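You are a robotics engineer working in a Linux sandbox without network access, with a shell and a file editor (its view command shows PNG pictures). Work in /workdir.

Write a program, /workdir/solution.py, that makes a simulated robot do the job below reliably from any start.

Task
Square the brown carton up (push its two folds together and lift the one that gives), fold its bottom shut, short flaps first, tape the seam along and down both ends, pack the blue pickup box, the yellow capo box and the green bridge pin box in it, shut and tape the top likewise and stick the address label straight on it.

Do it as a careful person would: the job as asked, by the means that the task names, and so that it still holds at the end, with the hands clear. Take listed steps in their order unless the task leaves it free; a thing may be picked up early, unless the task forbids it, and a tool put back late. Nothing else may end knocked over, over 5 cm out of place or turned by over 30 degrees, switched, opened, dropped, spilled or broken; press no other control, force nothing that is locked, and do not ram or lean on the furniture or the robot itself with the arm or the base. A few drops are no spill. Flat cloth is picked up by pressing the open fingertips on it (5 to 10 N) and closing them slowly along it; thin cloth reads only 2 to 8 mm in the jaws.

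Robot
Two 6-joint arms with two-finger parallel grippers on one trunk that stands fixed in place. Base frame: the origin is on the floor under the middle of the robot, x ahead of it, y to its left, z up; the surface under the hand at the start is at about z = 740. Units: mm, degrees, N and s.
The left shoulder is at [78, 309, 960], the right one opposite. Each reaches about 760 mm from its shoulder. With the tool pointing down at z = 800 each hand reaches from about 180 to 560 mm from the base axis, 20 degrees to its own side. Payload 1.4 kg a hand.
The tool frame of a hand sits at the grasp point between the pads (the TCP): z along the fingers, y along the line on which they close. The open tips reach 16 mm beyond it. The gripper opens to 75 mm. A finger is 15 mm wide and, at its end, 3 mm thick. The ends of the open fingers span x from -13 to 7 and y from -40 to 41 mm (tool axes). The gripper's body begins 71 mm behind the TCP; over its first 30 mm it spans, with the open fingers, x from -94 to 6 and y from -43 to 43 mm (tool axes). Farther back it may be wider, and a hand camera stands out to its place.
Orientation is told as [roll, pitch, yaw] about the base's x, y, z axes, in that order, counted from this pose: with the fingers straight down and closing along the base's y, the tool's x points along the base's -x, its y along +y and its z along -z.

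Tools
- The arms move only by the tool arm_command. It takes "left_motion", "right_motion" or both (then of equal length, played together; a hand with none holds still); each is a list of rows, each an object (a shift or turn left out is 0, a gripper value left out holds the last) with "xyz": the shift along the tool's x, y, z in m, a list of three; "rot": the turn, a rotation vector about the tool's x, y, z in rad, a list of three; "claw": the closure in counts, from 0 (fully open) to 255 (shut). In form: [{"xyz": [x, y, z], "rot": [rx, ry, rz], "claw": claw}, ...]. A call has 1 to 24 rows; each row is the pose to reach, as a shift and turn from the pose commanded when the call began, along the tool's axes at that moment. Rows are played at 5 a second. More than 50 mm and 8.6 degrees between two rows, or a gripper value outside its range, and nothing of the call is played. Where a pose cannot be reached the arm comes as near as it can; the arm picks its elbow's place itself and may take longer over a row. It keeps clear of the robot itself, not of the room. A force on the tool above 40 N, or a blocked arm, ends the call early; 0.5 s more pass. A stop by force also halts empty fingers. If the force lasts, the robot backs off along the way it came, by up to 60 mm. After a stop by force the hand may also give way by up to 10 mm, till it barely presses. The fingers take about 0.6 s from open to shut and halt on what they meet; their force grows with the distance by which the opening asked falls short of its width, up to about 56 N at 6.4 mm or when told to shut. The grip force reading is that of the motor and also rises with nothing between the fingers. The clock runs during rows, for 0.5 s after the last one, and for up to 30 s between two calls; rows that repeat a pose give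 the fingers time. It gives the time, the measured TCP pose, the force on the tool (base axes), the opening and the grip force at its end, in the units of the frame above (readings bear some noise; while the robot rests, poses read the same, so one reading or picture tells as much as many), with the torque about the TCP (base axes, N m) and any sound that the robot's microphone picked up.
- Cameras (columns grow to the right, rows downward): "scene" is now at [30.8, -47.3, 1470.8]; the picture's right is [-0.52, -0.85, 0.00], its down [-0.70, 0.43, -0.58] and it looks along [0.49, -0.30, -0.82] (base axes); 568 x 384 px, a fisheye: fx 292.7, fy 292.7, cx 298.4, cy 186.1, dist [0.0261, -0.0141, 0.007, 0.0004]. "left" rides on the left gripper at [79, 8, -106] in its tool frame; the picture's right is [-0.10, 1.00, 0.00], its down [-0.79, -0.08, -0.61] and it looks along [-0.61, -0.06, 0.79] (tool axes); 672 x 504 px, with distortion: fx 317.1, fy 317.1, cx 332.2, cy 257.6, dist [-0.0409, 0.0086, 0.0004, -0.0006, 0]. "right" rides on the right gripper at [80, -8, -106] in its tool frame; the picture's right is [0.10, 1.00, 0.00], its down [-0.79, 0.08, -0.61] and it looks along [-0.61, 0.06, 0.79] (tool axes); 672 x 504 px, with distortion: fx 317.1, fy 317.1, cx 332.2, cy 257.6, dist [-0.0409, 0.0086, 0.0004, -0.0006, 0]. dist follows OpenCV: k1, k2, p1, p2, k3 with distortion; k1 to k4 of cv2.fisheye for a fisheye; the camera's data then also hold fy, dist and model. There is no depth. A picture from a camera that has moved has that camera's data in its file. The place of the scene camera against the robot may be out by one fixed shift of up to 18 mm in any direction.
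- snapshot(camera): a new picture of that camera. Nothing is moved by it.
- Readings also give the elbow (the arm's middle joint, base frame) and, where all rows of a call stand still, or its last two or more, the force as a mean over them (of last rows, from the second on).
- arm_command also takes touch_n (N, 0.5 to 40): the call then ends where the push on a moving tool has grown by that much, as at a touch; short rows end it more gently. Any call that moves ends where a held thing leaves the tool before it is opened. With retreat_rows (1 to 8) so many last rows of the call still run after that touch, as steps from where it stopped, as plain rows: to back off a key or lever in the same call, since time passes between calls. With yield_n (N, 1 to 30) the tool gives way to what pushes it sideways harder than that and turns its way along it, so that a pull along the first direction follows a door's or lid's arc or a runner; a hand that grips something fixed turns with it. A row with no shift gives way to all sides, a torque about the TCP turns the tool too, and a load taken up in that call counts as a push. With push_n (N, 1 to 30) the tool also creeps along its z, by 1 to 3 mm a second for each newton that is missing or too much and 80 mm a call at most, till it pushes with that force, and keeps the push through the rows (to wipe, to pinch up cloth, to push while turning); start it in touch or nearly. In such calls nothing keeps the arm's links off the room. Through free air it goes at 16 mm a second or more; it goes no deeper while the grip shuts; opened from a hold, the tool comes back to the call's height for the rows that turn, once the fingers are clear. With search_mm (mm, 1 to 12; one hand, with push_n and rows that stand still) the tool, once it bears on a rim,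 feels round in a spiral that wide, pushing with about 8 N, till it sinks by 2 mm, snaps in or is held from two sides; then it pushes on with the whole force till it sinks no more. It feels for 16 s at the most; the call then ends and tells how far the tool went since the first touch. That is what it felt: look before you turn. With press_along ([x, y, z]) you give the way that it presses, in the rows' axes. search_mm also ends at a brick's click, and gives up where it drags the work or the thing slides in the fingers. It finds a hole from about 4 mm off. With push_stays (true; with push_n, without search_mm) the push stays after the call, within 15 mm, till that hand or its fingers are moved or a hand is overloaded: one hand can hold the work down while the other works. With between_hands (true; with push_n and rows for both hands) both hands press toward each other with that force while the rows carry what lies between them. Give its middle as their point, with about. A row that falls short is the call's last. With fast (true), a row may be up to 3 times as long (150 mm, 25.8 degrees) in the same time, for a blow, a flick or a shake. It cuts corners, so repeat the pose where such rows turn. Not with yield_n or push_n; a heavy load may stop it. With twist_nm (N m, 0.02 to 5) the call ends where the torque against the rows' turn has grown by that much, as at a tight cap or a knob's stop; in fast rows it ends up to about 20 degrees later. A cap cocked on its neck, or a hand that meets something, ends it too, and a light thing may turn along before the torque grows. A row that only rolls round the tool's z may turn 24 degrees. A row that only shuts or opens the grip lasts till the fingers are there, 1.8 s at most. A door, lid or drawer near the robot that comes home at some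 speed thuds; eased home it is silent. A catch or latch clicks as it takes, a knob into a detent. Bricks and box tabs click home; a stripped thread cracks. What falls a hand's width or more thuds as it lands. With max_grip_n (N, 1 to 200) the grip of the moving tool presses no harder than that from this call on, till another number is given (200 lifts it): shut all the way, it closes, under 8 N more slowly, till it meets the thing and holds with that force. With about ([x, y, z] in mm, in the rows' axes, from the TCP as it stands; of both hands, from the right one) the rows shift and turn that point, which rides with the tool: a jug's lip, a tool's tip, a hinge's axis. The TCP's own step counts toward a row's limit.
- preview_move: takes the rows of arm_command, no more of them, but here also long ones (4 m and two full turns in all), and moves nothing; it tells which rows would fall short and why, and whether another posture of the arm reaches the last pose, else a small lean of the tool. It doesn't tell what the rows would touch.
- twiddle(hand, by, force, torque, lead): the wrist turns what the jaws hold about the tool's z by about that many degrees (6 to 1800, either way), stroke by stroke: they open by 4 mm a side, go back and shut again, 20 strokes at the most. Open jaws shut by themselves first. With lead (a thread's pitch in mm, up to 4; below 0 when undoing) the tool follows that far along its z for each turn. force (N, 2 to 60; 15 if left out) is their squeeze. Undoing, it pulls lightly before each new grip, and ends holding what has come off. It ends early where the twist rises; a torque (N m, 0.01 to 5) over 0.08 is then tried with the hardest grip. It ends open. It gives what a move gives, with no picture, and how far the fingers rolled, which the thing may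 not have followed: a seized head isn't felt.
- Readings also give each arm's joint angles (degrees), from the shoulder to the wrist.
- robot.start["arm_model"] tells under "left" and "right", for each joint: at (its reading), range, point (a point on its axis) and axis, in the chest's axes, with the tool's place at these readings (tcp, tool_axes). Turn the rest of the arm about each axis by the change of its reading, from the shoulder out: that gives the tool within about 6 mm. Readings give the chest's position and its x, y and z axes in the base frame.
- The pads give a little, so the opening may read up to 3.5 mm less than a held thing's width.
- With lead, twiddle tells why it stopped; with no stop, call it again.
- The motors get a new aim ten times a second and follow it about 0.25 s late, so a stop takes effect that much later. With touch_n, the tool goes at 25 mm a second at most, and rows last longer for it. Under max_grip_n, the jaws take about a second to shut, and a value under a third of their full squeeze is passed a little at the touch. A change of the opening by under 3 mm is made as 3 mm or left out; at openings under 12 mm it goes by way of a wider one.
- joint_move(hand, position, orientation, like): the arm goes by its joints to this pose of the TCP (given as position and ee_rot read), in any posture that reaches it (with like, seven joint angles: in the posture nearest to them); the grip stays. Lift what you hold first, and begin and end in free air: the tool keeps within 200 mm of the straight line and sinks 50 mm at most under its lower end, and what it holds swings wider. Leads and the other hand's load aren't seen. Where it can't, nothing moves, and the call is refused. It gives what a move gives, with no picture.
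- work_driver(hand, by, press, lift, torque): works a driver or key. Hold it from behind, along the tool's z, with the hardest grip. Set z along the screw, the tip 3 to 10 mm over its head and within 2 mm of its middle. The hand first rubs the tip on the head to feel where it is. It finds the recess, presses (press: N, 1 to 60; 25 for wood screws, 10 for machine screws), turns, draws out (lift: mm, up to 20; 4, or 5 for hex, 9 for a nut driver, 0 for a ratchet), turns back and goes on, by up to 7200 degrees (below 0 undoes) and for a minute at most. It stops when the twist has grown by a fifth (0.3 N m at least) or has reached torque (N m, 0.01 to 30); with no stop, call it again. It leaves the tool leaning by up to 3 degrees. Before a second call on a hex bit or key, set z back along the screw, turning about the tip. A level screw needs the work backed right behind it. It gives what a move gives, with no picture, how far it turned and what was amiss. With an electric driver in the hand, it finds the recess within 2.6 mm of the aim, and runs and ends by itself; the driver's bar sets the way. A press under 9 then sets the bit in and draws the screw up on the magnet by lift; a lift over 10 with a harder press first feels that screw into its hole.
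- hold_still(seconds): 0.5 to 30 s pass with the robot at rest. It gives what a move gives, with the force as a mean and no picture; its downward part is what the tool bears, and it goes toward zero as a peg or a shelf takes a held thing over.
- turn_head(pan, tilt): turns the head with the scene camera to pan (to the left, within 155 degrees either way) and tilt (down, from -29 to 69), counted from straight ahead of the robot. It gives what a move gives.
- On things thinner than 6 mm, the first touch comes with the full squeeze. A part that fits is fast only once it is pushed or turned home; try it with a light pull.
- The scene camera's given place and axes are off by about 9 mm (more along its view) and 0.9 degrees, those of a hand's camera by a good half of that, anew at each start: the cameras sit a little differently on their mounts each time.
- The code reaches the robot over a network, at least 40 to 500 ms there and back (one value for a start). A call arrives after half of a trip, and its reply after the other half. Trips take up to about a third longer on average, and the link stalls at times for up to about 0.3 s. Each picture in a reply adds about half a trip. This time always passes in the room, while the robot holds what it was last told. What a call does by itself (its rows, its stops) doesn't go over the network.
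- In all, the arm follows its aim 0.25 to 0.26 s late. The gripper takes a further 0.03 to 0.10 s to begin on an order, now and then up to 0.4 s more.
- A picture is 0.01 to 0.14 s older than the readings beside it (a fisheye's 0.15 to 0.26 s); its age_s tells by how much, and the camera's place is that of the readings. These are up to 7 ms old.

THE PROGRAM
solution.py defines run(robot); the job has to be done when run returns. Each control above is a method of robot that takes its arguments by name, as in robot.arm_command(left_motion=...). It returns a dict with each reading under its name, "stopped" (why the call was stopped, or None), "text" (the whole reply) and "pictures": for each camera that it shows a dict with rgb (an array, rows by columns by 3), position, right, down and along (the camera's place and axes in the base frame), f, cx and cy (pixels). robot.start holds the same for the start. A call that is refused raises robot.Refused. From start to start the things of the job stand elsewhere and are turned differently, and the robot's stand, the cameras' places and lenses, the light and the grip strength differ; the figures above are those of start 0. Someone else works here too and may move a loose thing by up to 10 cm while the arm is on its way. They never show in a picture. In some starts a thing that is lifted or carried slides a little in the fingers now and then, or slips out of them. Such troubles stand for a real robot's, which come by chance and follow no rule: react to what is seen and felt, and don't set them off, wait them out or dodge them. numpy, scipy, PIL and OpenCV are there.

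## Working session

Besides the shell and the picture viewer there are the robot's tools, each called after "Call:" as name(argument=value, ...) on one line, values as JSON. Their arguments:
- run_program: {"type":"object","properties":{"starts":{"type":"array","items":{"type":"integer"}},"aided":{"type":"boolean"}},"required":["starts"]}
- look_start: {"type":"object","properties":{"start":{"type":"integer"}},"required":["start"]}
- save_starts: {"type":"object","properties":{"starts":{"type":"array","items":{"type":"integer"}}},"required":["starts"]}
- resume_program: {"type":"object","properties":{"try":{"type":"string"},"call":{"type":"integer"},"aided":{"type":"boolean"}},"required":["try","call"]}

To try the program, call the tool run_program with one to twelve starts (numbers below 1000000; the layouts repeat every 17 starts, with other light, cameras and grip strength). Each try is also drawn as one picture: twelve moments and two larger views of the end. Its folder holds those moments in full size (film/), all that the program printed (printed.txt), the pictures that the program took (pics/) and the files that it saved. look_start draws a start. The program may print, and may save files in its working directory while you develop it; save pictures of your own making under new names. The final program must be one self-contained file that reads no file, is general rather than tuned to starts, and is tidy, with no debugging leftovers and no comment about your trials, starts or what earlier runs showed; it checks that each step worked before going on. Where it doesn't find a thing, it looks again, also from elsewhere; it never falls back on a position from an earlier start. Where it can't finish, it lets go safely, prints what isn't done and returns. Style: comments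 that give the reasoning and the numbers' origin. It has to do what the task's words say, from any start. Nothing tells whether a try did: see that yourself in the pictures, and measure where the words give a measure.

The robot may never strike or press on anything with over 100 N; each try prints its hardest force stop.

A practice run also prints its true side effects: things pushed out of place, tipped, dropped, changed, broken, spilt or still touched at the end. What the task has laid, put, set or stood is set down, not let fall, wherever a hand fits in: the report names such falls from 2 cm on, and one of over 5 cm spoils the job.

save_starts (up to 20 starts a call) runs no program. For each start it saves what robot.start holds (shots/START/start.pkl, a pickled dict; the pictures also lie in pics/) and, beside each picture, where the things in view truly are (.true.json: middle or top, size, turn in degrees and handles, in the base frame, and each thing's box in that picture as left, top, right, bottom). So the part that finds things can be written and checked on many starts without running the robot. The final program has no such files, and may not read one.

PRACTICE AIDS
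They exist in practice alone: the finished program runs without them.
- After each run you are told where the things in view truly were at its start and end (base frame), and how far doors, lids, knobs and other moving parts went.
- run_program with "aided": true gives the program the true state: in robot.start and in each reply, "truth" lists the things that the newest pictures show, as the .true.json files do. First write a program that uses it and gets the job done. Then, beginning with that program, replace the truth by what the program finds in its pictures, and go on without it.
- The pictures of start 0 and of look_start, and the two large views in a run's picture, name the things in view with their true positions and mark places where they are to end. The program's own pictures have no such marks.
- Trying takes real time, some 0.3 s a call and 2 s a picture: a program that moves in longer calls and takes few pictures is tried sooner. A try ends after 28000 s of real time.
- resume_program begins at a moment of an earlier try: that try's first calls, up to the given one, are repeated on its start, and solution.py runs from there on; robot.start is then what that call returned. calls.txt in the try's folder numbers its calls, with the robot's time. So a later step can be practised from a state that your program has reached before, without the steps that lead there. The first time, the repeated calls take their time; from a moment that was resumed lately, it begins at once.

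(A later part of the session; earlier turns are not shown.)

```bash
cd /workdir && cat src/f_carton.py
```

```text
# ------------------------------------------------------ work on the carton

# Where the carton stands for each kind of work: the ys and yaws for Bench.spot. Elsewhere a wrist comes
# to its limit, or an arm too near the other one.
FOR_SHORT_FLAPS = (-180, -165, -130), (-88, -88, -86)
FOR_LONG_FLAPS = (-260, -240, -210), (-90, -88, -84)
FOR_PACKING = (-225, -225, -215), (-82, -82, -82)
FOR_TAPE = (-320, -230, -180), (-77, -60, -55)
SLANTS = (22, 15, 8, 0, -8)


def pinching(arm, flap, end, slant, along, depth, back=0):
    """The pose at which a hand holds a long flap: coming from its own side, slanted to the flap's edge."""
    inward, u = -end * flap.R[:, 1], flap.R[:, 0] * arm.side * np.sign(flap.R[1, 0])
    return Pose(flap.p - (along + 10 * back) * u + (depth - FLAP / 2 - back * (depth + 22)) * inward,
                axes(cosd(slant) * u + sind(slant) * inward, cosd(slant) * inward - sind(slant) * u))


def by_corner(arm, carton, side, angle, force, back, slant):
    """The pose at which a hand holds an upper long flap by its corner, and presses down 64 mm inside the wall."""
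    end, wall = carton.upper_end, carton.wall(side)
    pose = pinching(arm, carton.flap(side, end, angle), end, slant, LONG / 2 - 14 + 42 * back, 12)
    return pose.pushing(-force * Z, pose.p + (64 - (pose.p - wall.p) @ wall.R[:, 2]) * wall.R[:, 2])


def off_place(carton, goal):
    """How far the carton is from the goal, in mm; a degree counts as three."""
    return max(np.linalg.norm((carton.middle - goal.middle)[:2]), 3 * abs(yaw_of(carton.R) - yaw_of(goal.R)))


class Folder(Bench):
    """The steps that square, turn and fold the carton."""

    @property
    def weight(self):
        """Of the carton with what is in it (N)."""
        return 1.0 + 1.3 * len(self.packed)

    def square_up(self, higher):
        """Pushes the folds together, lifts the right one, and bends it far over: a crease gives back 50 degrees.

        The flat carton lies 2 degrees off dead centre, which leaves the push a lever of 3 mm. Half a millimetre
        of that is lost for each one by which a finger misses the hinge in the middle of a fold's thickness.
        So both hands lean, and poke the hinges with one corner of a fingertip, while the fingers' heel on the
        table sets its height. As the right fold opens, its layers make a notch in which that corner stays.
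        """
        body, left, right = self.body, self.left, self.right
        level = rot_z(yaw_of(self.carton.R))
        u, flat = level[:, 0], self.carton.square < 4.5
        start, deeper = (2, 0) if flat else (min(self.carton.square, 80), 7)    # once open, it yields to any push

        def at(angle):
            """The carton on its way up; it is pushed to the right to make room for the left hand."""
            return Carton(np.r_[self.carton.p[:2], TABLE + CARD] + np.interp(angle, (88, 92), (0, 85)) * u, level, angle)

        def jaws(roll, R):
            """The opening of the right jaws that brings the upper fingertip to the height of the hinge."""
            return flat * ((CARD + WIDE * sind(2) + higher) / (sind(roll) * R[2, 2]) - 6)

        def hold(angle, force, y, roll, R):
            out, up = (np.interp(angle, (70, 88), span) for span in ((0, 4), (0, 25)))
            spot = at(angle).at(-LONG / 2 - out, y, up)
            down = np.interp(angle, (55, 70), (7, 0)) * (force > 0)     # planted on the table, it stands firm
            return poking(spot, u, R @ rpy(-np.interp(angle, (88, 92), (roll, 57)), 0, 0)).pushing(force * u - down * Z, spot)

        def lead(angle, force, y, roll, R):
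            spot = at(angle).at(LONG / 2 + WIDE * cosd(angle) + deeper, y, WIDE * sind(angle) - deeper)
            along = unit(at(angle).at(-LONG / 2, y) - spot) - np.interp(angle, (100, 150), (0, 1)) * Z
            down = np.interp(angle, (2, 4, 20, 50), (2.5, 0, 0, 2)) * (force > 0)
            tilt = rpy(np.interp(angle, (20, 60), (roll if flat else 18, 3)), 0, 0)
            spot = spot - force * u     # between them, the links give a millimetre for each newton
            return poking(spot, -u, R @ tilt, jaws(roll, R)).pushing(force * unit(along) - down * Z, spot)

        def ways(y):
            """The ease of the worse hand, and each hand's way to push, so far from the middle of the folds."""
            found = {}
            for arm, pose, stages in ((left, hold, ((46, 20, 88), (92, 6, 92))), (right, lead, ((46, 8, 46), (88, 5, 88), (92, 5, 92), (135, 8, 135)))):
                shape, options = self.shape(arm, 9 * (arm is right)), []
                # Yawed outward and pitched forward, a fingertip leads with its near corner, which is the lower one.
                for roll, pitch, yaw in itertools.product((28, 33, 38, 43), (0, 8, 16, 24), (8, 18, 28, 38)):
                    way = (y, roll, level @ rot_z(90 - arm.side * yaw) @ rot_y(-pitch))
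                    stations = [(pose(start, 0, *way).shifted(8 * arm.side * u + 25 * Z), near[2]), (pose(start, 20, *way), near[2])]
                    stations += [(pose(angle, force, *way), near[state]) for angle, force, state in stages]
                    options.append((pitch / 100 + yaw / 150 + abs(roll - 40) / 50, shape, stations, way))
                found[arm] = easiest(options)
                DEV.chose(f'push the {arm.name} fold', found[arm][0], 0)  #dev
            return min(found[left][0], found[right][0]), {arm: way for arm, (_, way) in found.items()}

        near, room, best = {a: self.around(at(a)) for a in (2, 46, 88, 92, 135)}, -np.inf, None
        for y in (0, -25, 25, -42, 42):
            if room < 0.4:
                room, best = max((room, best), ways(y), key=lambda found: found[0])
        if room < -0.5:
            raise Unreachable("no way to push the folds")

        def both(angle, force):
            return {left: hold(angle, force, *best[left]), right: lead(angle, force, *best[right])}

        def beside(up):
            return {arm: pose.shifted((5 + deeper) * arm.side * u + up * Z) for arm, pose in both(start, 0).items()}

        def push(*steps):
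            """Goes through (angle, force) steps, each but the first with the number of rows that it takes.

            Tells by how much the hands have come nearer to each other than they were meant to.
            """
            rows = [both(*row) for a, b in zip(steps, steps[1:]) for row in np.linspace(a[:2], b[:2], b[2] + 1)[1:]]
            body.play({arm: [row[arm] for row in rows] for arm in body.arms})
            ahead = sum((arm.goal.p - arm.pose.p) @ u * arm.side for arm in body.arms)
            DEV.note('   ', steps[-1], 'ahead', round(ahead, 1), *[I(arm.pose.p - arm.goal.p) for arm in body.arms], right.width)  #dev
            if ahead > 35:
                raise Trouble("a finger has slipped off its fold")
            return ahead

        self.approach(lambda: beside(25), {left: 0, right: jaws(*best[right][1:])})
        self.expected = at(92).folded(85)
        body.move(beside(4), speed=30)
        body.settle(left, right, within=2)
        body.move({left: beside(-2)[left].pushing(-5 * Z), right: beside(-2)[right].pushing(-2 * Z * flat)}, speed=15)
        DEV.note('    landed', *[(arm.pose.p - arm.goal.p - 2 * Z).round(1) for arm in body.arms], right.width)  #dev
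        if flat:
            most = min(22, *(10 * MOST_LEAD / arm.lead(pose) for arm, pose in both(2, 10).items()))     # what the softer arm can give
            # Pressed on the table, the right fingers would stick and then leap; so they skim up to their fold.
            skimming = both(2, 0)[right].shifted((right.pose.p[2] + 0.5 - both(2, 0)[right].p[2]) * Z)
            body.move({right: [skimming.shifted(out * u) for out in (5, -5)]}, speed=10)
            push((2, 3), (2, 9, 5), (2, 9, 2))
            shut = push((2, 9), (4, 10, 3), (11, 11, 5), (11, 11, 1))
            DEV.opening(self, push, most)  #dev
            push((11, 11), (13, most, 6), (14, most, 4), (22, 14, 4))
            if push((22, 14), (36, 10, 5), (36, 10, 2)) < shut - 8:     # open so far, it is 16 mm shorter
                push((36, 10), (4, 8, 10), (2, 0, 4))
                raise Trouble("the carton does not open")
            push((36, 10), (54, 6, 6), (88, 3, 12), (88, 3, 2))
        else:
            push((start, 1), (start, np.interp(start, (10, 50), (11, 5)), 5), (max(start, 54), 5, 14), (88, 3, 12), (88, 3, 2))
        body.settle(left, within=6)     # on the table, the fingertip would jam as it pushes on
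        DEV.peek(self, 88)  #dev
        push((88, 3), (92, 3, 9), (120, 4, 10), (133, 4, 7), (133, 5, 3))
        DEV.peek(self, 137)  #dev
        push((133, 5), (129, 3, 4), (92, 0, 10))
        body.move({left: left.goal.shifted(-25 * u + 15 * Z), right: right.goal.shifted(40 * u + 10 * Z)}, speed=60)

    # ---------------------------------------------------------------- turning

    def slide(self, goal):
        """Moves the carton over the table between the fingertips, low down, where they don't skew it."""
        body, sense = self.body, np.sign(turn_of(goal.R @ self.carton.R.T)[2])
        way = self.carton.way_to(goal, 12)
        near = [(carton, self.around(carton)) for carton in way[::2]]

        def press(arm, carton, gap, lean, aside, follow, spin):
            wall = carton.wall(arm.name)
            spot = wall.at(z=-CARD / 2) + wall.R[:, :2] @ (-np.round(wall.R[2, :2]) * (wall.half[:2] - 32))
            spot = spot + 32 * sense * arm.side * np.cross(Z, carton.R[:, 0])       # off the middle, to turn it
            u = rot_z(aside) @ (follow * carton.R[:, 0] + (1 - follow) * way[6].R[:, 0])
            return touching(spot, wall.R[:, 2], leaning(-arm.side * u, lean, np.cross(u, Z)) @ rot_z(spin)).shifted(-gap * wall.R[:, 2])

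        hows = {}
        for arm in body.arms:
            shape = self.shape(arm, 0)
            hows[arm] = best_of([(abs(how[0] - 32) / 60 + abs(how[1]) / 100 + (1 - how[2]) / 10 + abs(how[3]) / 200, shape,
                                  [(press(arm, carton, 0, *how), around) for carton, around in near] +
                                  [(press(arm, carton, 15, *how), around) for carton, around in (near[0], near[-1])], how)
                                 for how in itertools.product((26, 32, 40, 50, 62), (0, 15, -15, 30, -30, -45), (1, 0.5, 0), (0, 45, -45))],
                                "slide the carton")
        self.approach(lambda: {arm: press(arm, self.carton, 15, *how) for arm, how in hows.items()}, dict.fromkeys(hows, 0))
        self.expected = goal = self.carton.set_down(goal.middle, goal.R)
        way = self.carton.way_to(goal, 8 + int(off_place(self.carton, goal) / 12))
        body.move({arm: press(arm, way[0], -5, *how) for arm, how in hows.items()}, speed=30)
        body.play({arm: [press(arm, carton, -5, *how).pushing(1.5 * self.weight * carton.wall(arm.name).R[:, 2])
                         for carton in way[:1] * 2 + way + way[-1:]] for arm, how in hows.items()})
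        body.move({arm: press(arm, goal, 15, *how) for arm, how in hows.items()}, speed=40)

    def nudge(self, goal):
        """Pushes the carton toward the goal with one fingertip. Its weight rests about 85 mm from its middle, so a push beside that turns it."""
        def spot_on(carton, side, along, up):
            wall = carton.wall(side)
            level = unit(np.cross(Z, wall.R[:, 2]))
            return wall.at(z=-CARD / 2) + sum(t * (abs(u @ wall.R) @ wall.half - 18) * u for t, u in ((along, level), (up, Z))), wall.R[:, 2]

        def pushed(by, *where):
            """The carton at five stages of a push that is so long."""
            way = [self.carton]
            for _ in range(4):
                spot, inward = spot_on(way[-1], *where)
                lever = np.cross(spot - way[-1].middle, inward)[2] / 85
                step = by / 4 / (1 + lever ** 2)
                way.append(way[-1].set_down(way[-1].middle + step * inward, rot_z(np.degrees(step * lever / 85)) @ way[-1].R))
            return way

        def press(carton, gap, where, heading, lean, spin):
            spot, inward = spot_on(carton, *where)
            toward = rot_z(heading) @ spot_on(self.carton, *where)[1]
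            return touching(spot, inward, leaning(toward, lean, toward) @ rot_z(spin)).shifted(-gap * inward)

        options, things = [], self.things()
        shapes = {arm: self.shape(arm, 0) for arm in self.body.arms}
        for by, *where in itertools.product((35, 70), Carton.SIDES, (-1, -0.5, 0, 0.5, 1), (-1, 0)):
            way = pushed(by, *where) if abs(self.carton.wall(where[0]).R[2, 2]) < 0.5 else [self.carton]
            gain = sum(sign * (np.linalg.norm(carton.middle - goal.middle) + 2 * abs(yaw_of(carton.R) - yaw_of(goal.R)))
                       for sign, carton in ((1, way[0]), (-1, way[-1])))
            if gain > 10 and room_between(way[-1].blocks(), things) > min(5, room_between(way[0].blocks(), things)):
                near = [(carton, gap, self.around(carton)) for carton, gap in ((way[0], 15), (way[-1], 0))]
                for how in itertools.product(range(-100, 101, 20), (25, 40, 55, 70), (0, 90, -90, 180)):
                    stations = [(press(carton, gap, where, *how), around) for carton, gap, around in near]
                    options += [(2 - gain / 50 + abs(how[0]) / 200 + abs(how[2]) / 600, shape, stations, (arm, by, where, how))
                                for arm, shape in shapes.items()]
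        arm, by, where, how = best_of(options, "move the carton")
        self.approach(lambda: {arm: press(self.carton, 15, where, *how)}, {arm: 0})
        way = pushed(by, *where)
        self.expected = way[-1]
        self.body.move({arm: [press(carton, 0, where, *how) for carton in way] + [press(way[-1], 15, where, *how)]}, speed=30)

    def place(self, goal):
        try:
            self.slide(goal)
        except Unreachable:
            self.nudge(goal)

    def stand_up(self, may_slide):
        """Takes the lying carton by the upper flap of its bottom, and rolls it over onto its top flaps.

        The flap's crease would not bear the carton, so its far edge stays on the table all the way. Where
        the hand can't get at the flap, the carton is only slid to a better place.
        """
        body, arm, key = self.body, self.left, ("back", -1)
        goal = self.spot(self.carton.placed(0, 0, 0, BOTTOM_UP), *FOR_SHORT_FLAPS)
        bends = np.interp(range(25), (0, 16, 24), (25, 25, 0))      # the hand leads by what the crease gives

        def grasp(carton, bend, back, slant, along):
            flap, u = carton.flap(*key, -bend), carton.R[:, 0]
            inward = flap.R[:, 1]
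            return Pose(flap.p + along * u + (18 - FLAP / 2 - 40 * back) * inward - back * 10 * u,
                        axes(cosd(slant) * u + sind(slant) * inward, inward))

        def entry(carton, back, *how):
            return Pose(grasp(carton, -carton.flaps[key], back, *how).p, grasp(carton, bends[0], back, *how).R)
< truncated lines 240-243 >
...y_slide else []
        for first in [self.carton] + places:
            way = first.way_to(goal, 6)
            near = [self.around(carton, [key]) for carton in way]
            cost = off_place(first, self.carton) / 2000 + 0.3 * (first is not self.carton)
            cost += np.linalg.norm((first.middle - goal.middle)[:2]) / 400
            cost += max(0, 10 - min(room_between(carton.blocks(), things) for carton in way)) / 8
            for how in itertools.product((22, 30, 40, 50), (0, -20, -40)):
                stations = [(entry(first, back, *how), near[0]) for back in (1, 0)] + [(grasp(goal, 0, 1, *how), near[-1])]
                stations += [(grasp(carton, bend, 0, *how), around) for carton, bend, around in zip(way, bends[::4], near)]
                options.append((cost + abs(how[1] + 20) / 150 + abs(how[0] - 30) / 60, shape, stations, (first, *how)))
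        while True:
            first, *how = best_of(options, "stand the carton up")
            if first is self.carton:
                break
            try:
                return self.slide(first)
            except Unreachable:
                options = [option for option in options if option[-1][0] is not first]
        self.approach(lambda: {arm: entry(self.carton, 1, *how)}, {arm: 40})
        body.move({arm: entry(self.carton, 0, *how)}, speed=50)
        body.move({arm: grasp(self.carton, bends[0], 0, *how)}, speed=30, widths={arm: 0})
        self.seize(arm, "flap", 1.2, 6)
        self.expected = goal = self.carton.set_down(goal.middle, goal.R)
        body.play({arm: [grasp(carton, bend, 0, *how).pushing(0.6 * Z) for carton, bend in zip(self.carton.way_to(goal, 24), bends)]})
        body.move({arm: [grasp(goal, 0, 0, *how)] * 3})
        body.grip({arm: 24})
        body.move({arm: grasp(goal, 0, 1, *how)}, speed=60)

    def tip_over(self, toward):
        """Turns the carton a quarter about its length, on the shortest way toward the given roll.

        The fingertips squeeze its ends 6 cm off its middle of mass, on the side that is to come up, so it
        swings round by its own weight as they lift it.
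        """
        body, force = self.body, 5.0
        roll = self.carton.roll + (90 if (toward - self.carton.roll) % 360 == 90 else -90)
        goal = self.spot(self.carton.placed(0, 0, 0, toward), *(FOR_PACKING if self.taped else FOR_SHORT_FLAPS))
        yaw = yaw_of(goal.R) if roll % 180 else (yaw_of(goal.R) + yaw_of(self.carton.R)) / 2
        goal = self.carton.placed(*goal.middle[:2], yaw, roll)
        pivot = goal.R[2, 1:] * [48, 60] - self.carton.R[2, 1:] * [14, 8]
        near = [(carton, self.around(carton)) for carton in self.carton.way_to(goal, 3)]

        def press(arm, carton, gap, lean, aside, spin):
            inward = -arm.side * carton.R[:, 0]
            spot = carton.middle + carton.R @ [arm.side * (LONG / 2 + CARD), *pivot]
            R = leaning(rot_z(aside) @ inward, lean, np.cross(carton.R[:, 0], Z)) @ rot_z(spin)
            return touching(spot, inward, R).shifted(-gap * inward)

        hows = {}
        for arm in body.arms:
            shape = self.shape(arm, 0)
            hows[arm] = best_of([(abs(how[0] - 45) / 60 + abs(abs(how[1]) - 15) / 100 + abs(how[2]) / 300, shape,
                                  [(press(arm, carton, 0, *how), around) for carton, around in near] +
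                                  [(press(arm, carton, 15, *how), around) for carton, around in (near[0], near[-1])], how)
                                 for how in itertools.product((32, 40, 50, 60), (0, 15, -15, 30, -30, -40, -50), (0, 30, -30))],
                                "turn the carton")
        self.approach(lambda: {arm: press(arm, self.carton, 15, *how) for arm, how in hows.items()}, dict.fromkeys(hows, 0))
        self.expected, first = goal, self.carton
        steps = [(first, 0, newtons) for newtons in np.linspace(0, force, 5)]
        steps += [(carton, lift, force) for carton, lift in zip(first.way_to(goal, 24), np.interp(range(25), (0, 8, 18, 24), (0, 8, 8, 0)))]
        steps += [(goal, -3, newtons) for newtons in np.linspace(force, 0, 6)]
        body.move({arm: press(arm, first, -2, *how) for arm, how in hows.items()}, speed=30)
        body.play({arm: [press(arm, carton, -2, *how).shifted(lift * Z).pushing(-newtons * arm.side * carton.R[:, 0] + 0.06 * lift * Z)
                         for carton, lift, newtons in steps] for arm, how in hows.items()})
        body.move({arm: press(arm, goal, 15, *how) for arm, how in hows.items()}, speed=40)

    # ---------------------------------------------------------------- folding

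    def drag(self, arm, grasp, goal):
        """Moves the carton to the goal by a flap. grasp gives the hand's pose for any place of the carton."""
        goal = self.carton.set_down(goal.middle, goal.R)
        if off_place(self.carton, goal) > 12:
            self.expected = goal
            lift = self.weight / 3 * Z      # lightened, it drags less on the soft arm
            self.body.move({arm: [grasp(carton).pushing(lift) for carton in self.carton.way_to(goal, 4)] + [grasp(goal)]}, speed=40, spin=15)
            self.body.settle(arm, within=4)
            self.carton = goal

    def fold_short(self, arm):
        """Folds the short flap on this arm's side, while the other hand holds the near long flap.

        As long as the carton is a mere tube, a push anywhere but right beside the held wall would shear it.
        """
        body, other, end, held = self.body, self.other(arm), self.carton.upper_end, self.carton.near_side
        key, shape, holder = (held, end), self.shape(arm, 0), self.shape(other, 30)
        goal = self.spot(self.carton, *FOR_SHORT_FLAPS)
        later = self.spot_for_long_flaps(self.carton) if arm is self.left else goal

        def grasp(carton, hold, back=0):
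            return pinching(other, carton.flap(*key), end, *hold, 18, back)

        def bent(carton, angle):
            return carton.folded(np.interp(angle, (0, 25), (carton.square, 89)), held).bent({(arm.name, end): angle})

        def on_flap(carton, angle, force, lean, pitch, spin):
            inward, near = -arm.side * carton.R[:, 0], -carton.wall(held).R[:, 2]
            flap, late = bent(carton, angle).flap(arm.name, end), np.interp(angle, (55, 100), (0, 1))
            lean = np.interp(angle, (100, 135), (lean, min(0.7 * lean, 25)))
            R = axes(np.tan(np.radians([lean, pitch])) @ [inward, -near] - Z, near) @ rot_z(-late * spin * arm.side)
            beside = max((35 if self.taped else 11) + np.tan(np.radians(pitch)) * (FLAP + 4 - 62 * cosd(angle)),
                         np.interp(angle + 12 * arm.side, (45, 100, 120, 150), (0, 90, 90, 65)))
            spot = flap.at(x=np.sign(flap.R[:, 0] @ near) * (WIDE / 2 - beside), y=end * (62 - FLAP / 2), z=-CARD / 2)
            return touching(spot, flap.R[:, 2], R).pushing(force * flap.R[:, 2], spot)

        def pushes(carton, holds):
            """The options for the pushing hand, with each of these (cost, hold) of the other one."""
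            angles = (-18, 15, 45, 70, 90, 115, 135, 147)
            ways = {how: [on_flap(carton, a, 5 * (a > 0), *how) for a in angles]
                    for how in itertools.product((5, 15, 25, 35, 44), (0, 4, 8, 12, 18, 24), (90, 70, 110))}
            for cost, hold in holds:
                near = [self.around(bent(carton, max(a, 0)), other=(self.shape(other, 3), grasp(carton, hold))) for a in angles]
                for how, way in ways.items():
                    yield cost + abs(how[0] - 15) / 80 + how[1] / 30 + abs(how[2] - 90) / 200, shape, list(zip(way, near)), (hold, how)

        def push(poses):
            body.play({arm: poses, other: [holding.pushing(-pose.force * [1, 1, 0], pose.p) for pose in poses]})
            DEV.watched(self, 'push', arm)  #dev

        places, holds = [(carton, self.around(carton, [key])) for carton in (self.carton, goal, later)], []
        for hold in itertools.product((22, 30, 38, 45, 55, 65, 72, 80, 90), (50, 70, 88, 97)):
            found = ease(holder, [(grasp(carton, hold, back), around) for carton, around in places for back in (0, 1)], 0)
            if found > 0:
                holds.append((0.6 * (1 - found) + abs(hold[0] - 45) / 100 + abs((70 if arm is self.right else 88) - hold[1]) / 60, hold))
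        hold, _ = best_of(pushes(goal, sorted(holds)[:5]), "fold a short flap")
        self.approach(lambda: {other: grasp(self.carton, hold, 1)}, {other: 34})
        body.move({other: grasp(self.carton, hold)}, speed=60)
        self.seize(other, "flap", 1.2, 6)
        self.drag(other, lambda carton: grasp(carton, hold), goal)
        holding, start = other.goal, self.carton.flaps[arm.name, end]
        _, how = best_of(pushes(self.carton, [(0, hold)]), "fold a short flap", -1)
        self.approach(lambda: {arm: on_flap(self.carton, start - 18, 0, *how)}, {arm: 0}, lambda views: self.recheck_carton(views, False))
        carton, self.expected = self.carton, bent(self.carton, 85)
        push([on_flap(carton, a, np.interp(a - start, (0, 35), (1, 5.5)), *how) for a in np.arange(start - 14, 86, 4.5)])
        # The flap's corners catch on the rim unless the carton is square within 3 degrees. So the finger
        # lets up, which frees it of its friction, and rocks the carton through square as it comes down again.
        squaring = -unit(arm.side * carton.R[:, 2] + (1 if held == "front" else -1) * carton.R[:, 0])
        for bias in (0, 2, -2, 3):
            push([on_flap(carton, a, np.interp(a, (60, 85), (0.5, 4)), *how) for a in (80, 70, 62, 62, 70, 80, 88)])
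            push([on_flap(carton, a, 4, *how).pushing((bias + n) * squaring)
                  for a, n in zip(range(91, 120, 3), (1, 2, 2, 0, -2, -2, 0, 2, 1, 0))])
            DEV.note('      depth', round(arm.pose.p[2] - on_flap(carton, 90, 0, *how).p[2]))  #dev
            if arm.pose.p[2] < on_flap(carton, 106, 0, *how).p[2]:
                push([on_flap(carton, a, 5, *how) for a in (*range(120, 150, 5), 148, 148)])
                break
        push([on_flap(carton, a, np.interp(a, (80, 145), (0, 4)), *how) for a in (135, 120, 110, 100, 90, 80, 70)[bias != 0:]])
        body.move({arm: arm.goal.shifted(30 * Z)})
        self.carton = self.expected
        if arm is self.left:
            self.travel({arm: lookout(arm)}, exact=False)
            self.drag(other, lambda carton: grasp(carton, hold), later)
        body.grip({other: 30})
        body.move({other: grasp(self.carton, hold, 1)}, speed=60)

    def crease(self, side):
        """Squeezes a folded short flap against its wall, so that it stays down by itself.

        A crease keeps about half of its greatest bend. The jaws stand astride the wall, so the carton
        feels no push.
        """
        body, arm, end = self.body, self.right, self.carton.upper_end
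        key = (side, end)

        def astride(depth, gap, width, lean, across):
            wall = self.carton.wall(side)
            far, hinge = wall.R[:, 0] * np.sign(wall.R[0, 0]), self.carton.flap(*key, 0).at(y=-end * FLAP / 2)
            return tip_at(hinge + across * far - depth * Z + (width / 2 - CARD / 2 - gap) * wall.R[:, 2], leaning(far, lean, -far))

        shape, around = self.shape(arm, 52), self.around(without=[key])
        how = best_of([(how[0] / 100 + abs(how[1]) / 200, shape,
                        [(astride(depth, 5, 52, *how), around) for depth in (-50, 30)] + [(astride(30, 0, 10, *how), around)], how)
                       for how in itertools.product((0, 8, 16, 24), range(-30, 31, 10))], "crease a flap")
        self.approach(lambda: {arm: astride(-50, 6, 52, *how)}, {arm: 52})
        self.expected = self.carton.bent({key: 92})
        body.move({arm: [astride(depth, 6, 52, *how).pushing(-force * Z) for depth, force in ((-25, 0), (0, 7), (15, 7), (30, 6))]}, speed=35)
        DEV.watched(self, 'astride', arm)  #dev
        if arm.pose.p[2] > arm.goal.p[2] + 20:
            raise Trouble("the fingers don't get down astride the wall")
        for width, force in ((36, 4), (14, 3)):
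            body.move({arm: astride(30, 0, width, *how).pushing(-force * Z)}, speed=20, widths={arm: width})
        body.move({arm: astride(30, 6, 52, *how).pushing(-2 * Z)}, speed=40, widths={arm: 52})
        body.move({arm: astride(-40, 6, 52, *how)}, speed=60)

    def spot_for_long_flaps(self, carton, without=()):
        shape, bare = self.shape(self.left, 30), Obstacles([])

        def hardship(carton):
            return 1 - min(max(ease(shape, [(by_corner(self.left, carton, side, *step, slant), bare)
                                            for step in ((88, 8, 0), (52, 0, 1), (0, 0, 1))], -1) for slant in SLANTS)
                           for side in ("front", "back"))
        return self.spot(carton, *FOR_LONG_FLAPS, hardship, without)

    def fold_long(self, side):
        """Takes a long flap by its left corner and rolls it down. By the second one, it drags the carton to where it is taped.

        The crease yields at 0.5 N m, which would tip the carton over. Pressed down with 8 N, 6 cm
        inside the wall, the carton stands firm, and the table takes all of the load.
        """
        body, arm, end = self.body, self.left, self.carton.upper_end
        key, goal = (side, end), self.spot_for_tape(self.carton) if side == self.carton.near_side else self.carton

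        def grasp(carton, *how):
            return by_corner(arm, carton, side, *how)

        shape, before, after = self.shape(arm, 30), self.around(without=[key]), self.around(goal, [key])
        slant = best_of([(abs(slant - 22) / 120, shape,
                          [(grasp(self.carton, *step, slant), before) for step in ((None, 0, 1), (None, 0, 0), (35, 8, 0), (55, 8, 0))] +
                          [(grasp(self.carton, 88, 8, 0, slant), Obstacles([]))] + [(grasp(goal, 50, 0, back, slant), after) for back in (0, 1)],
                          slant) for slant in SLANTS], "hold a long flap")
        self.approach(lambda: {arm: grasp(self.carton, None, 0, 1, slant)}, {arm: 34})
        body.move({arm: grasp(self.carton, None, 0, 0, slant)}, speed=50)
        self.seize(arm, "flap", 1.2, 6)
        first = self.carton.flaps[key]
        self.carton = self.carton.bent({key: 48})
        most = min(8, 4 * (MOST_LEAD - 10) / arm.lead(grasp(self.carton, 88, 4, 0, slant)))     # the flap stays a little higher than told
        body.play({arm: [grasp(self.carton, a, min(most, 1 + (a - first) / 4), 0, slant) for a in (*np.arange(first + 5, 87, 5), 88, 88, 88)]})
        DEV.watched(self, 'rolled', arm)  #dev
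        body.play({arm: [grasp(self.carton, a, np.clip((a - 54) / 4, 0, most), 0, slant) for a in (*range(80, 54, -5), 52, 52)]})
        if side == self.carton.near_side:
            self.drag(arm, lambda carton: grasp(carton, 52, 0, 0, slant), goal)
        body.grip({arm: 30})
        body.move({arm: grasp(self.carton, 50, 0, 1, slant)}, speed=60)
```

```bash
cd /workdir && cat src/e_bench.py; cat tmp/g1.py; grep -n "def best_of" -A22 src/c_plan.py; grep -n "def easiest" -A22 src/c_plan.py;  grep -n "^def ease" -A25 src/c_plan.py
```

```text
# ------------------------------------------------------- the robot at its bench

STATION = 816.0     # from the station's left border to its right one
# Rounds of looks for things that have gone missing: the hand, its camera's place, and the point to look at.
SEARCH = ((("left", (330, 160, 1130), (500, 20, 760)), ("right", (350, -480, 1120), (480, -440, 760))),
          (("right", (330, -560, 1120), (400, -640, 760)), ("left", (270, 60, 1120), (330, 0, 760))),
          (("right", (430, -520, 1100), (600, -520, 760)), ("left", (420, 120, 1100), (600, 60, 760))))


def stowed(arm):
    """A pose beside the trunk, from which the arm hides nothing of the table."""
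    return Pose([90, -560 * arm.side, 950], rpy(0, 0, -120 if arm.side > 0 else 85))


def lookout(arm):
    """A pose from which a hand's camera sees the carton from its side, and the head's camera sees past the arm."""
    sight = ((200, -460, 1070), (430, -260, 930), -20) if arm.side > 0 else ((200, 220, 1120), (430, -160, 880), -60)
    return aimed(*sight, arm)


def is_at(arm, refuge):
    return max(arm.goal.apart(refuge(arm))) < 15


def leaning(toward, by, camera):
    """Tool axes with the fingers leaning from straight down, and the camera on the given side."""
    return axes(sind(by) * unit(toward) - cosd(by) * Z, np.asarray(camera, float))


def touching(spot, inward, R):
    """The pose at which the foremost edge of the shut fingertips meets a face at this spot."""
    return tip_at(spot - (abs(inward @ R[:, :2]) @ [7.5, 3]) * inward, R)


def poking(spot, way, R, width=0):
    """The pose at which the fingertips' foremost corner, going this way, is at the spot."""
    return tip_at(spot - R[:, :2] @ (np.sign(way @ R[:, :2]) * [7.5, 3 + width / 2]), R)


class Bench:
    """What is known of the things on the table, the looks that keep it true, and moves that keep clear of them."""

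    def __init__(self, robot):
        self.body = Body(robot)
        self.left, self.right = self.body.arms
        self.carton = self.expected = None      # as last seen, and as the step under way is to leave it
        self.taped = set()                      # its ends that are
        self.boxes, self.packed = {}, {}        # the boxes on the table; those in the carton, in its axes
        self.gun = self.gun_home = self.held = None     # held: the gun's pose in the right hand, while it is there
        self.label = self.stuck = None          # the label on its feeder, and on the carton
        self.smoothed = False
        self.feeder = self.leaflet = None
        self.failed_grasps = []                 # of the gun, where it lies awkwardly
        self.eases = {}                         # how well the carton can be taped at the places tried so far
        self.front = self.border = None         # x of the table's edge, y of the station's left border

    def other(self, arm):
        return self.left if arm is self.right else self.right

    def shape(self, arm, width=None):
        return Shape(arm, arm.width if width is None else width, arm.load)

    def things(self, without=()):
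        """Blocks for all that stands in the station, other than the carton and what is in it."""
        named = {**self.boxes, "feeder": self.feeder, "leaflet": self.leaflet, "label": self.label and round_label(self.label)}
        blocks = [block for name, block in named.items() if block and name not in without]
        return blocks + (gun_blocks(self.gun) if self.gun and not self.held and "gun" not in without else [])

    def neighbours(self):
        """Blocks for the stations on both sides: low things from just beyond the borders, and leaflets like ours."""
        sides = ((self.border, 1), (self.border - STATION, -1))
        return ([Block([self.front + 300, y + 230 * out, TABLE + 25], np.eye(3), [600, 400, 50]) for y, out in sides] +
                [Block([self.leaflet.p[0], y + 280 * out, self.leaflet.p[2]], rot_z(-90) @ rot_x(-27), [500, 60, 297]) for y, out in sides])

    def around(self, carton=None, without=(), other=None):
        """The obstacles: the things, the carton (as it is, or as given) and maybe another arm."""
        return Obstacles(self.things(without) + self.neighbours() + (carton or self.carton).blocks(without), other)

    # ---------------------------------------------------------------- moving

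    def travel(self, goals, widths=None, exact=True, preferred=()):
        """Takes arms by free ways to their goals, one after the other."""
        for arm, goal in goals.items():
            other = self.other(arm)
            shape = self.shape(arm, max((widths or {}).get(arm, 0), arm.width))

            def way():
                return route(shape, self.around(other=(self.shape(other), other.goal)), arm.goal, goal, preferred)

            for refuge, idle in ((lookout, other in list(goals)[1:]), (stowed, is_at(other, lookout))):
                if idle and Obstacles([], (self.shape(other), other.goal)).spare(shape, goal) < (-3 if refuge is lookout else 25):
                    self.travel({other: refuge(other)}, exact=False)
            if max(arm.goal.apart(goal)) > 3 or widths:
                arm.trim = np.zeros(6)
                try:
                    rows = way()
                except Trouble:
                    if not is_at(other, lookout):
                        raise
                    self.travel({other: stowed(other)}, exact=False)
                    rows = way()
                self.body.play({arm: rows + rows[-1:]}, widths)
        if exact:
            self.body.settle(*goals)

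    def out_first(self):
        """The arms in the order in which they withdraw: a stowed one might else bar the other's way."""
        return sorted(self.body.arms, key=lambda arm: is_at(arm, stowed))

    def approach(self, poses, widths, recheck=None):
        """Brings hands just short of a thing, looks whether it is still there, and corrects them by what is seen.

        poses is a function that gives each hand's pose from what is known at the time.
        """
        self.travel(poses(), widths, exact=False)
        (recheck or self.recheck_carton)(self.glance(*poses()))
        self.body.move(poses(), speed=60)
        self.body.settle(*poses())

    def seize(self, arm, what, least, most, **options):
        """Shuts the jaws, and makes sure by their opening that the thing is between them."""
        self.body.grip({arm: 0}, **options)
        if arm.width > most:
            self.body.grip({arm: 0})
        DEV.note('seize', what, arm.width, self.body.reply[arm.name + '_grip_force'])  #dev
        if not least <= arm.width <= most:
            raise Trouble(f"the {arm.name} hand has no proper hold of the {what}")

    def draw_nearer(self, name, block, recheck):
        """Reaches over a thing that is too far off to be taken, hooks the fingertips behind it, and draws it in.

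        block is a function that gives its block as last seen. Returns the shift.
        """
        body, box, around, options = self.body, block(), self.around(without=[name]), []
        others = self.things([name]) + self.carton.blocks()

        def hook(by, depth, out, aside, lean, spin):
            """The pose at which the fingers, 8 mm thick, bear on the upper edge of a face, and reach so far past it."""
            box, R = block(), leaning(rot_z(aside) @ out, lean, -out) @ rot_z(spin)
            return tip_at(box.p + (abs(out @ box.R) @ box.half + 8 / cosd(lean) - by) * out + box.half[2] * Z + depth * R[:, 2], R)

        for face, by in itertools.product((0, 90, 180, 270), (100, 70, 40)):
            out = box.R @ rot_z(face) @ X
            if out[0] > 0.55 and min(room_between([Block(box.p - t * by * out, box.R, 2 * box.half)], others) for t in (0.5, 1)) > 6:
                for arm, gap, *how in itertools.product(body.arms, (10, 5), [out], (0, 20, -20), (20, 27, 34, 41, 48), (0, 90, -90)):
                    width = 0 if how[3] else box.half[0 if face % 180 else 1]       # two fingertips side by side keep it straight
                    options.append((1 - by * out[0] / 80 - gap / 25 + abs(how[1]) / 60 + how[2] / 100 + abs(how[3]) / 300, self.shape(arm, width),
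                                    [(hook(*step, *how), around) for step in ((-gap, 16), (-gap, -25), (by, 16))], (arm, width, gap, by, *how)))
        arm, width, gap, by, *how = best_of(options, "reach behind the " + name, -0.7)
        self.approach(lambda: {arm: hook(-gap, -25, *how)}, {arm: width}, recheck)
        body.move({arm: hook(-gap, 16, *how)}, speed=30)
        body.move({arm: [hook(*step, *how) for step in ((by, 16), (by - 10, 10), (by - 10, -25))]}, speed=40)
        return -by * how[0]

    # ---------------------------------------------------------------- looking

    def glance(self, *arms):
        return [self.body.look(name) for name in ("scene", *(arm.name for arm in arms))]

    def look_from(self, arm, eyes, target):
        """A list with a picture of the target from the first of the eyes that the hand's camera gets to, or an empty one."""
        other = self.other(arm)
        shape, around = self.shape(arm), self.around(other=(self.shape(other), other.goal))
        for eye, roll in itertools.product(eyes, (0, 30, -30, 60, -60)):
            pose = aimed(eye, target, roll, arm)
            if arm.room(pose) > 6 and around.spare(shape, pose) > 20:
                self.travel({arm: pose}, exact=False)
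                return [self.body.look(arm.name)]
        return []

    def survey(self):
        """Calibrates the arms and cameras, and finds everything."""
        body = self.body
        body.take(body.robot.turn_head(pan=-15, tilt=55))
        body.play({arm: arm.swing(arm.goal, stowed(arm)) for arm in body.arms})
        views = [body.look("scene")]
        for arm in body.arms:
            for sight in SURVEY[arm.name]:
                pose = aimed(*sight, arm)
                body.play({arm: arm.swing(arm.goal, pose) + [pose]})
                views.append(body.look(arm.name))
            body.play({arm: arm.swing(arm.goal, stowed(arm))})
        spots = calibrate(body, views)
        self.carton = Carton([400, -150, TABLE + CARD], rot_z(-90), 2)
        self.update(views, guess=True)
        # The pictures alone leave the height of it all open by some millimetres; the table settles it.
        heights = [box.p[2] - box.half[2] for box in self.boxes.values()] + [self.carton.lowest - 1]
        error = (np.median(heights) - TABLE) * Z
        body.head = (body.head[0] - error @ views[0].given.R, body.head[1])
        for arm in body.arms:
            arm.shift = arm.shift - error
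            arm.goal = arm.pose
        for view in views:
            view.p = view.p - error
        self.update(views)
        self.leaflet = find_leaflet(spots - error, views)
        self.front, self.border = find_station(views, self.things())
        DEV.surveyed(self, error)  #dev

    def update(self, views, guess=False):
        """Finds all things anew. Returns the names of those that don't show, which are taken to be where they were."""
        carton = find_carton(views, [like for like in (self.carton, self.expected) if like], self.taped, self.things(), guess)
        self.carton, self.expected = carton or self.carton, None if carton else self.expected
        walls, found = self.carton.blocks(), {"carton": carton}
        for name in BOXES:
            if name not in self.packed:
                found[name] = find_box(views, name, walls + self.things([name]), self.boxes.get(name))
                self.boxes.update({name: found[name]} if found[name] else {})
        found["gun"] = find_gun(views, walls + self.things(["gun"]), self.gun)
        self.gun = found["gun"] or self.gun
        self.gun_home = self.gun_home or self.gun
        if 1 in self.taped:
            self.stuck = find_stuck_label(views, self.carton, self.things()) or self.stuck
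        if not self.stuck:
            found["label"] = find_label(views, walls + self.things(["feeder", "label"]), self.label)
            self.label = found["label"] or self.label
            self.feeder = self.label and feeder_under(self.label)
        return [name for name, thing in found.items() if not thing]

    def watch(self, thoroughly=False):
        """Steps back and looks at the station from three sides; if that won't do, from more."""
        self.travel({arm: lookout(arm) for arm in self.out_first()}, exact=False)
        self.body.pin_down()
        views = self.glance(*self.body.arms)
        if thoroughly or "carton" in self.update(views) or not (self.gun and self.label and len({*self.boxes, *self.packed}) == len(BOXES)):
            for looks in SEARCH:
                for name, eye, target in looks:
                    arm = getattr(self, name)
                    views += self.look_from(arm, [np.add(eye, [back, 0, 0]) for back in (0, -50, -100)], target)
                    self.travel({arm: lookout(arm)}, exact=False)
                missing = self.update(views)
                if not missing:
                    break
            if "carton" in missing or not self.gun:
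                raise Trouble(f"the {' and the '.join(missing)} can't be seen")
        DEV.watched(self, 'watch')  #dev
        return views

    def recheck_carton(self, views, strict=True):
        """Corrects the carton's place by pictures from close by."""
        hand = self.right.pose
        carried = gun_blocks(Pose(hand.p + hand.R @ self.held.p, hand.R @ self.held.R)) if self.held else []
        carton, share = fit_carton(views, self.carton, self.taped, self.things() + carried, 6)
        shift = np.linalg.norm(carton.middle - self.carton.middle)
        DEV.note('recheck', round(share, 2), carton.middle - self.carton.middle)  #dev
        if share > SURE - 0.1 and shift < 22:
            self.carton = carton
        elif strict:
            raise Trouble("the carton is not where it was")
        DEV.watched(self, 'close')  #dev

    def spot(self, carton, ys, yaws, hardship=lambda carton: 0, without=()):
        """A free place for the standing carton, near to where the arms work best.

        ys and yaws give that place at 350, 410 and 470 mm from the robot.
        """
        things, places = self.things(["leaflet", *without]), []
        for x, shift, twist in itertools.product(range(345, 500, 12), range(-45, 61, 15), (0, -4, 4, -8, 8)):
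            y, yaw = (np.interp(x, (350, 410, 470), values) for values in (ys, yaws))
            places.append((abs(x - 415) / 150 + max(0, 362 - x) / 20 + abs(shift) / 70 + abs(twist) / 20, x, y + shift, yaw + twist))
        best = (np.inf, None)
        for cost, *place in sorted(places):
            if cost < best[0]:
                there = carton.placed(*place)
                cost += max(0, self.front - 5 - min(there.wall(side).skin()[:, 0].min() for side in there.SIDES)) / 12
            if cost < best[0]:
                cost += max(0, 14 - room_between(there.blocks(), [self.leaflet])) / 5 + max(0, 40 - room_between(there.blocks(), things)) / 35
            if cost < best[0]:
                best = min(best, (cost + hardship(there), there), key=lambda found: found[0])
        DEV.note('dry spot', round(best[0], 2), brief(best[1], False))  #dev
        return best[1]
# dry run from a saved step of a real run: g1.py run call [steps]
from off import *
run,call=sys.argv[1],int(sys.argv[2]); most=int(sys.argv[3]) if len(sys.argv)>3 else 3
name,st=pickle.load(open(f'/workdir/runs/{run}/states.pkl','rb'))[call]
job=make_dry(loads(st)['job']); n=[0]; t0=time.time()
def step(j,name):
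    n[0]+=1; print('==',name,j.tries[name],round(time.time()-t0),'gun',I(j.gun.p+j.gun.R@GUN_MIDDLE),round(yaw_of(j.gun.R)),{k[0]:I(b.p) for k,b in j.boxes.items()})
    if n[0]>most: raise SystemExit
DEV.step=step
note=DEV.note; DEV.note=lambda *a: None if str(a[0]).strip() in ('dry spot',) or (a[0]=='route' and a[2]==0 and not job.right.weight) or str(a[0]).startswith('  ') else note(*a)
print(job.work())
136:def best_of(options, what, least=-0.5):
137-    found, answer = easiest(options)
138-    DEV.chose(what, found, 0)  #dev
139-    if found < least:
140-        raise Unreachable(f"no way to {what}")
141-    return answer
142-
143-
144-def route(shape, obstacles, first, last, preferred=()):
145-    """Rows for a free way between two poses: the first clear one of the preferred lists of stops, else the shortest one found."""
146-    arm, chance = shape.arm, np.random.default_rng(0)
147-    a, b = arm.joints_for(first), arm.joints_for(last)
148-    ends = [min(obstacles.spare(shape, pose), 14) - 1 for pose in (first, last)]
149-
150-    def stop(end, t, wide):
151-        """A posture near one end, or on the way, and higher up."""
152-        pose = arm.pose_at(a + t * (b - a)) if end is None else end
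153-        lift = chance.uniform(0, 1.5) * Z - chance.uniform(0, 1) * pose.R[:, 2] + chance.normal(0, 0.3, 3)
154-        q = arm.joints_for(pose.shifted(wide * lift))
155-        return np.clip(q + chance.normal(0, wide / 25, 6), JOINT_LOW + 8, JOINT_HIGH - 8)
156-
157-    ways = [[a, b]]
158-    for wide in np.repeat([50, 90, 140, 200], 25):
123:def easiest(options):
124-    """Of (cost, shape, stations, answer) options, the one whose ease less its cost is greatest: its ease and answer."""
125-    score, best = -np.inf, (-np.inf, None)
126-    for cost, shape, stations, answer in sorted(options, key=lambda option: option[0]):
127-        if 1 - cost <= score:
128-            break
129-        found = ease(shape, stations, score + cost)
130-        if found - cost > score:
131-            score, best = found - cost, (found, answer)
132-            DEV.best = shape, stations, answer  #dev
133-    return best
134-
135-
136-def best_of(options, what, least=-0.5):
137-    found, answer = easiest(options)
138-    DEV.chose(what, found, 0)  #dev
139-    if found < least:
140-        raise Unreachable(f"no way to {what}")
141-    return answer
142-
143-
144-def route(shape, obstacles, first, last, preferred=()):
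145-    """Rows for a free way between two poses: the first clear one of the preferred lists of stops, else the shortest one found."""
109:def ease(shape, stations, at_least=-np.inf):
110-    """How well an arm does at (pose, obstacles) stations: below 0 it can't, and 1 is ample."""
111-    worst = 1.0
112-    for pose, obstacles in stations:
113-        room = shape.arm.room(pose)
114-        worst = min(worst, room / 12, room / 2)
115-        if worst > at_least:
116-            # Since the fingertips touch, 3 mm to spare is the most that a working pose can have.
117-            worst = min(worst, obstacles.spare(shape, pose) / 6 + 0.6)
118-        if worst <= at_least:
119-            break
120-    return worst
121-
122-
123-def easiest(options):
124-    """Of (cost, shape, stations, answer) options, the one whose ease less its cost is greatest: its ease and answer."""
125-    score, best = -np.inf, (-np.inf, None)
126-    for cost, shape, stations, answer in sorted(options, key=lambda option: option[0]):
127-        if 1 - cost <= score:
128-            break
129-        found = ease(shape, stations, score + cost)
130-        if found - cost > score:
131-            score, best = found - cost, (found, answer)
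132-            DEV.best = shape, stations, answer  #dev
133-    return best
134-
```

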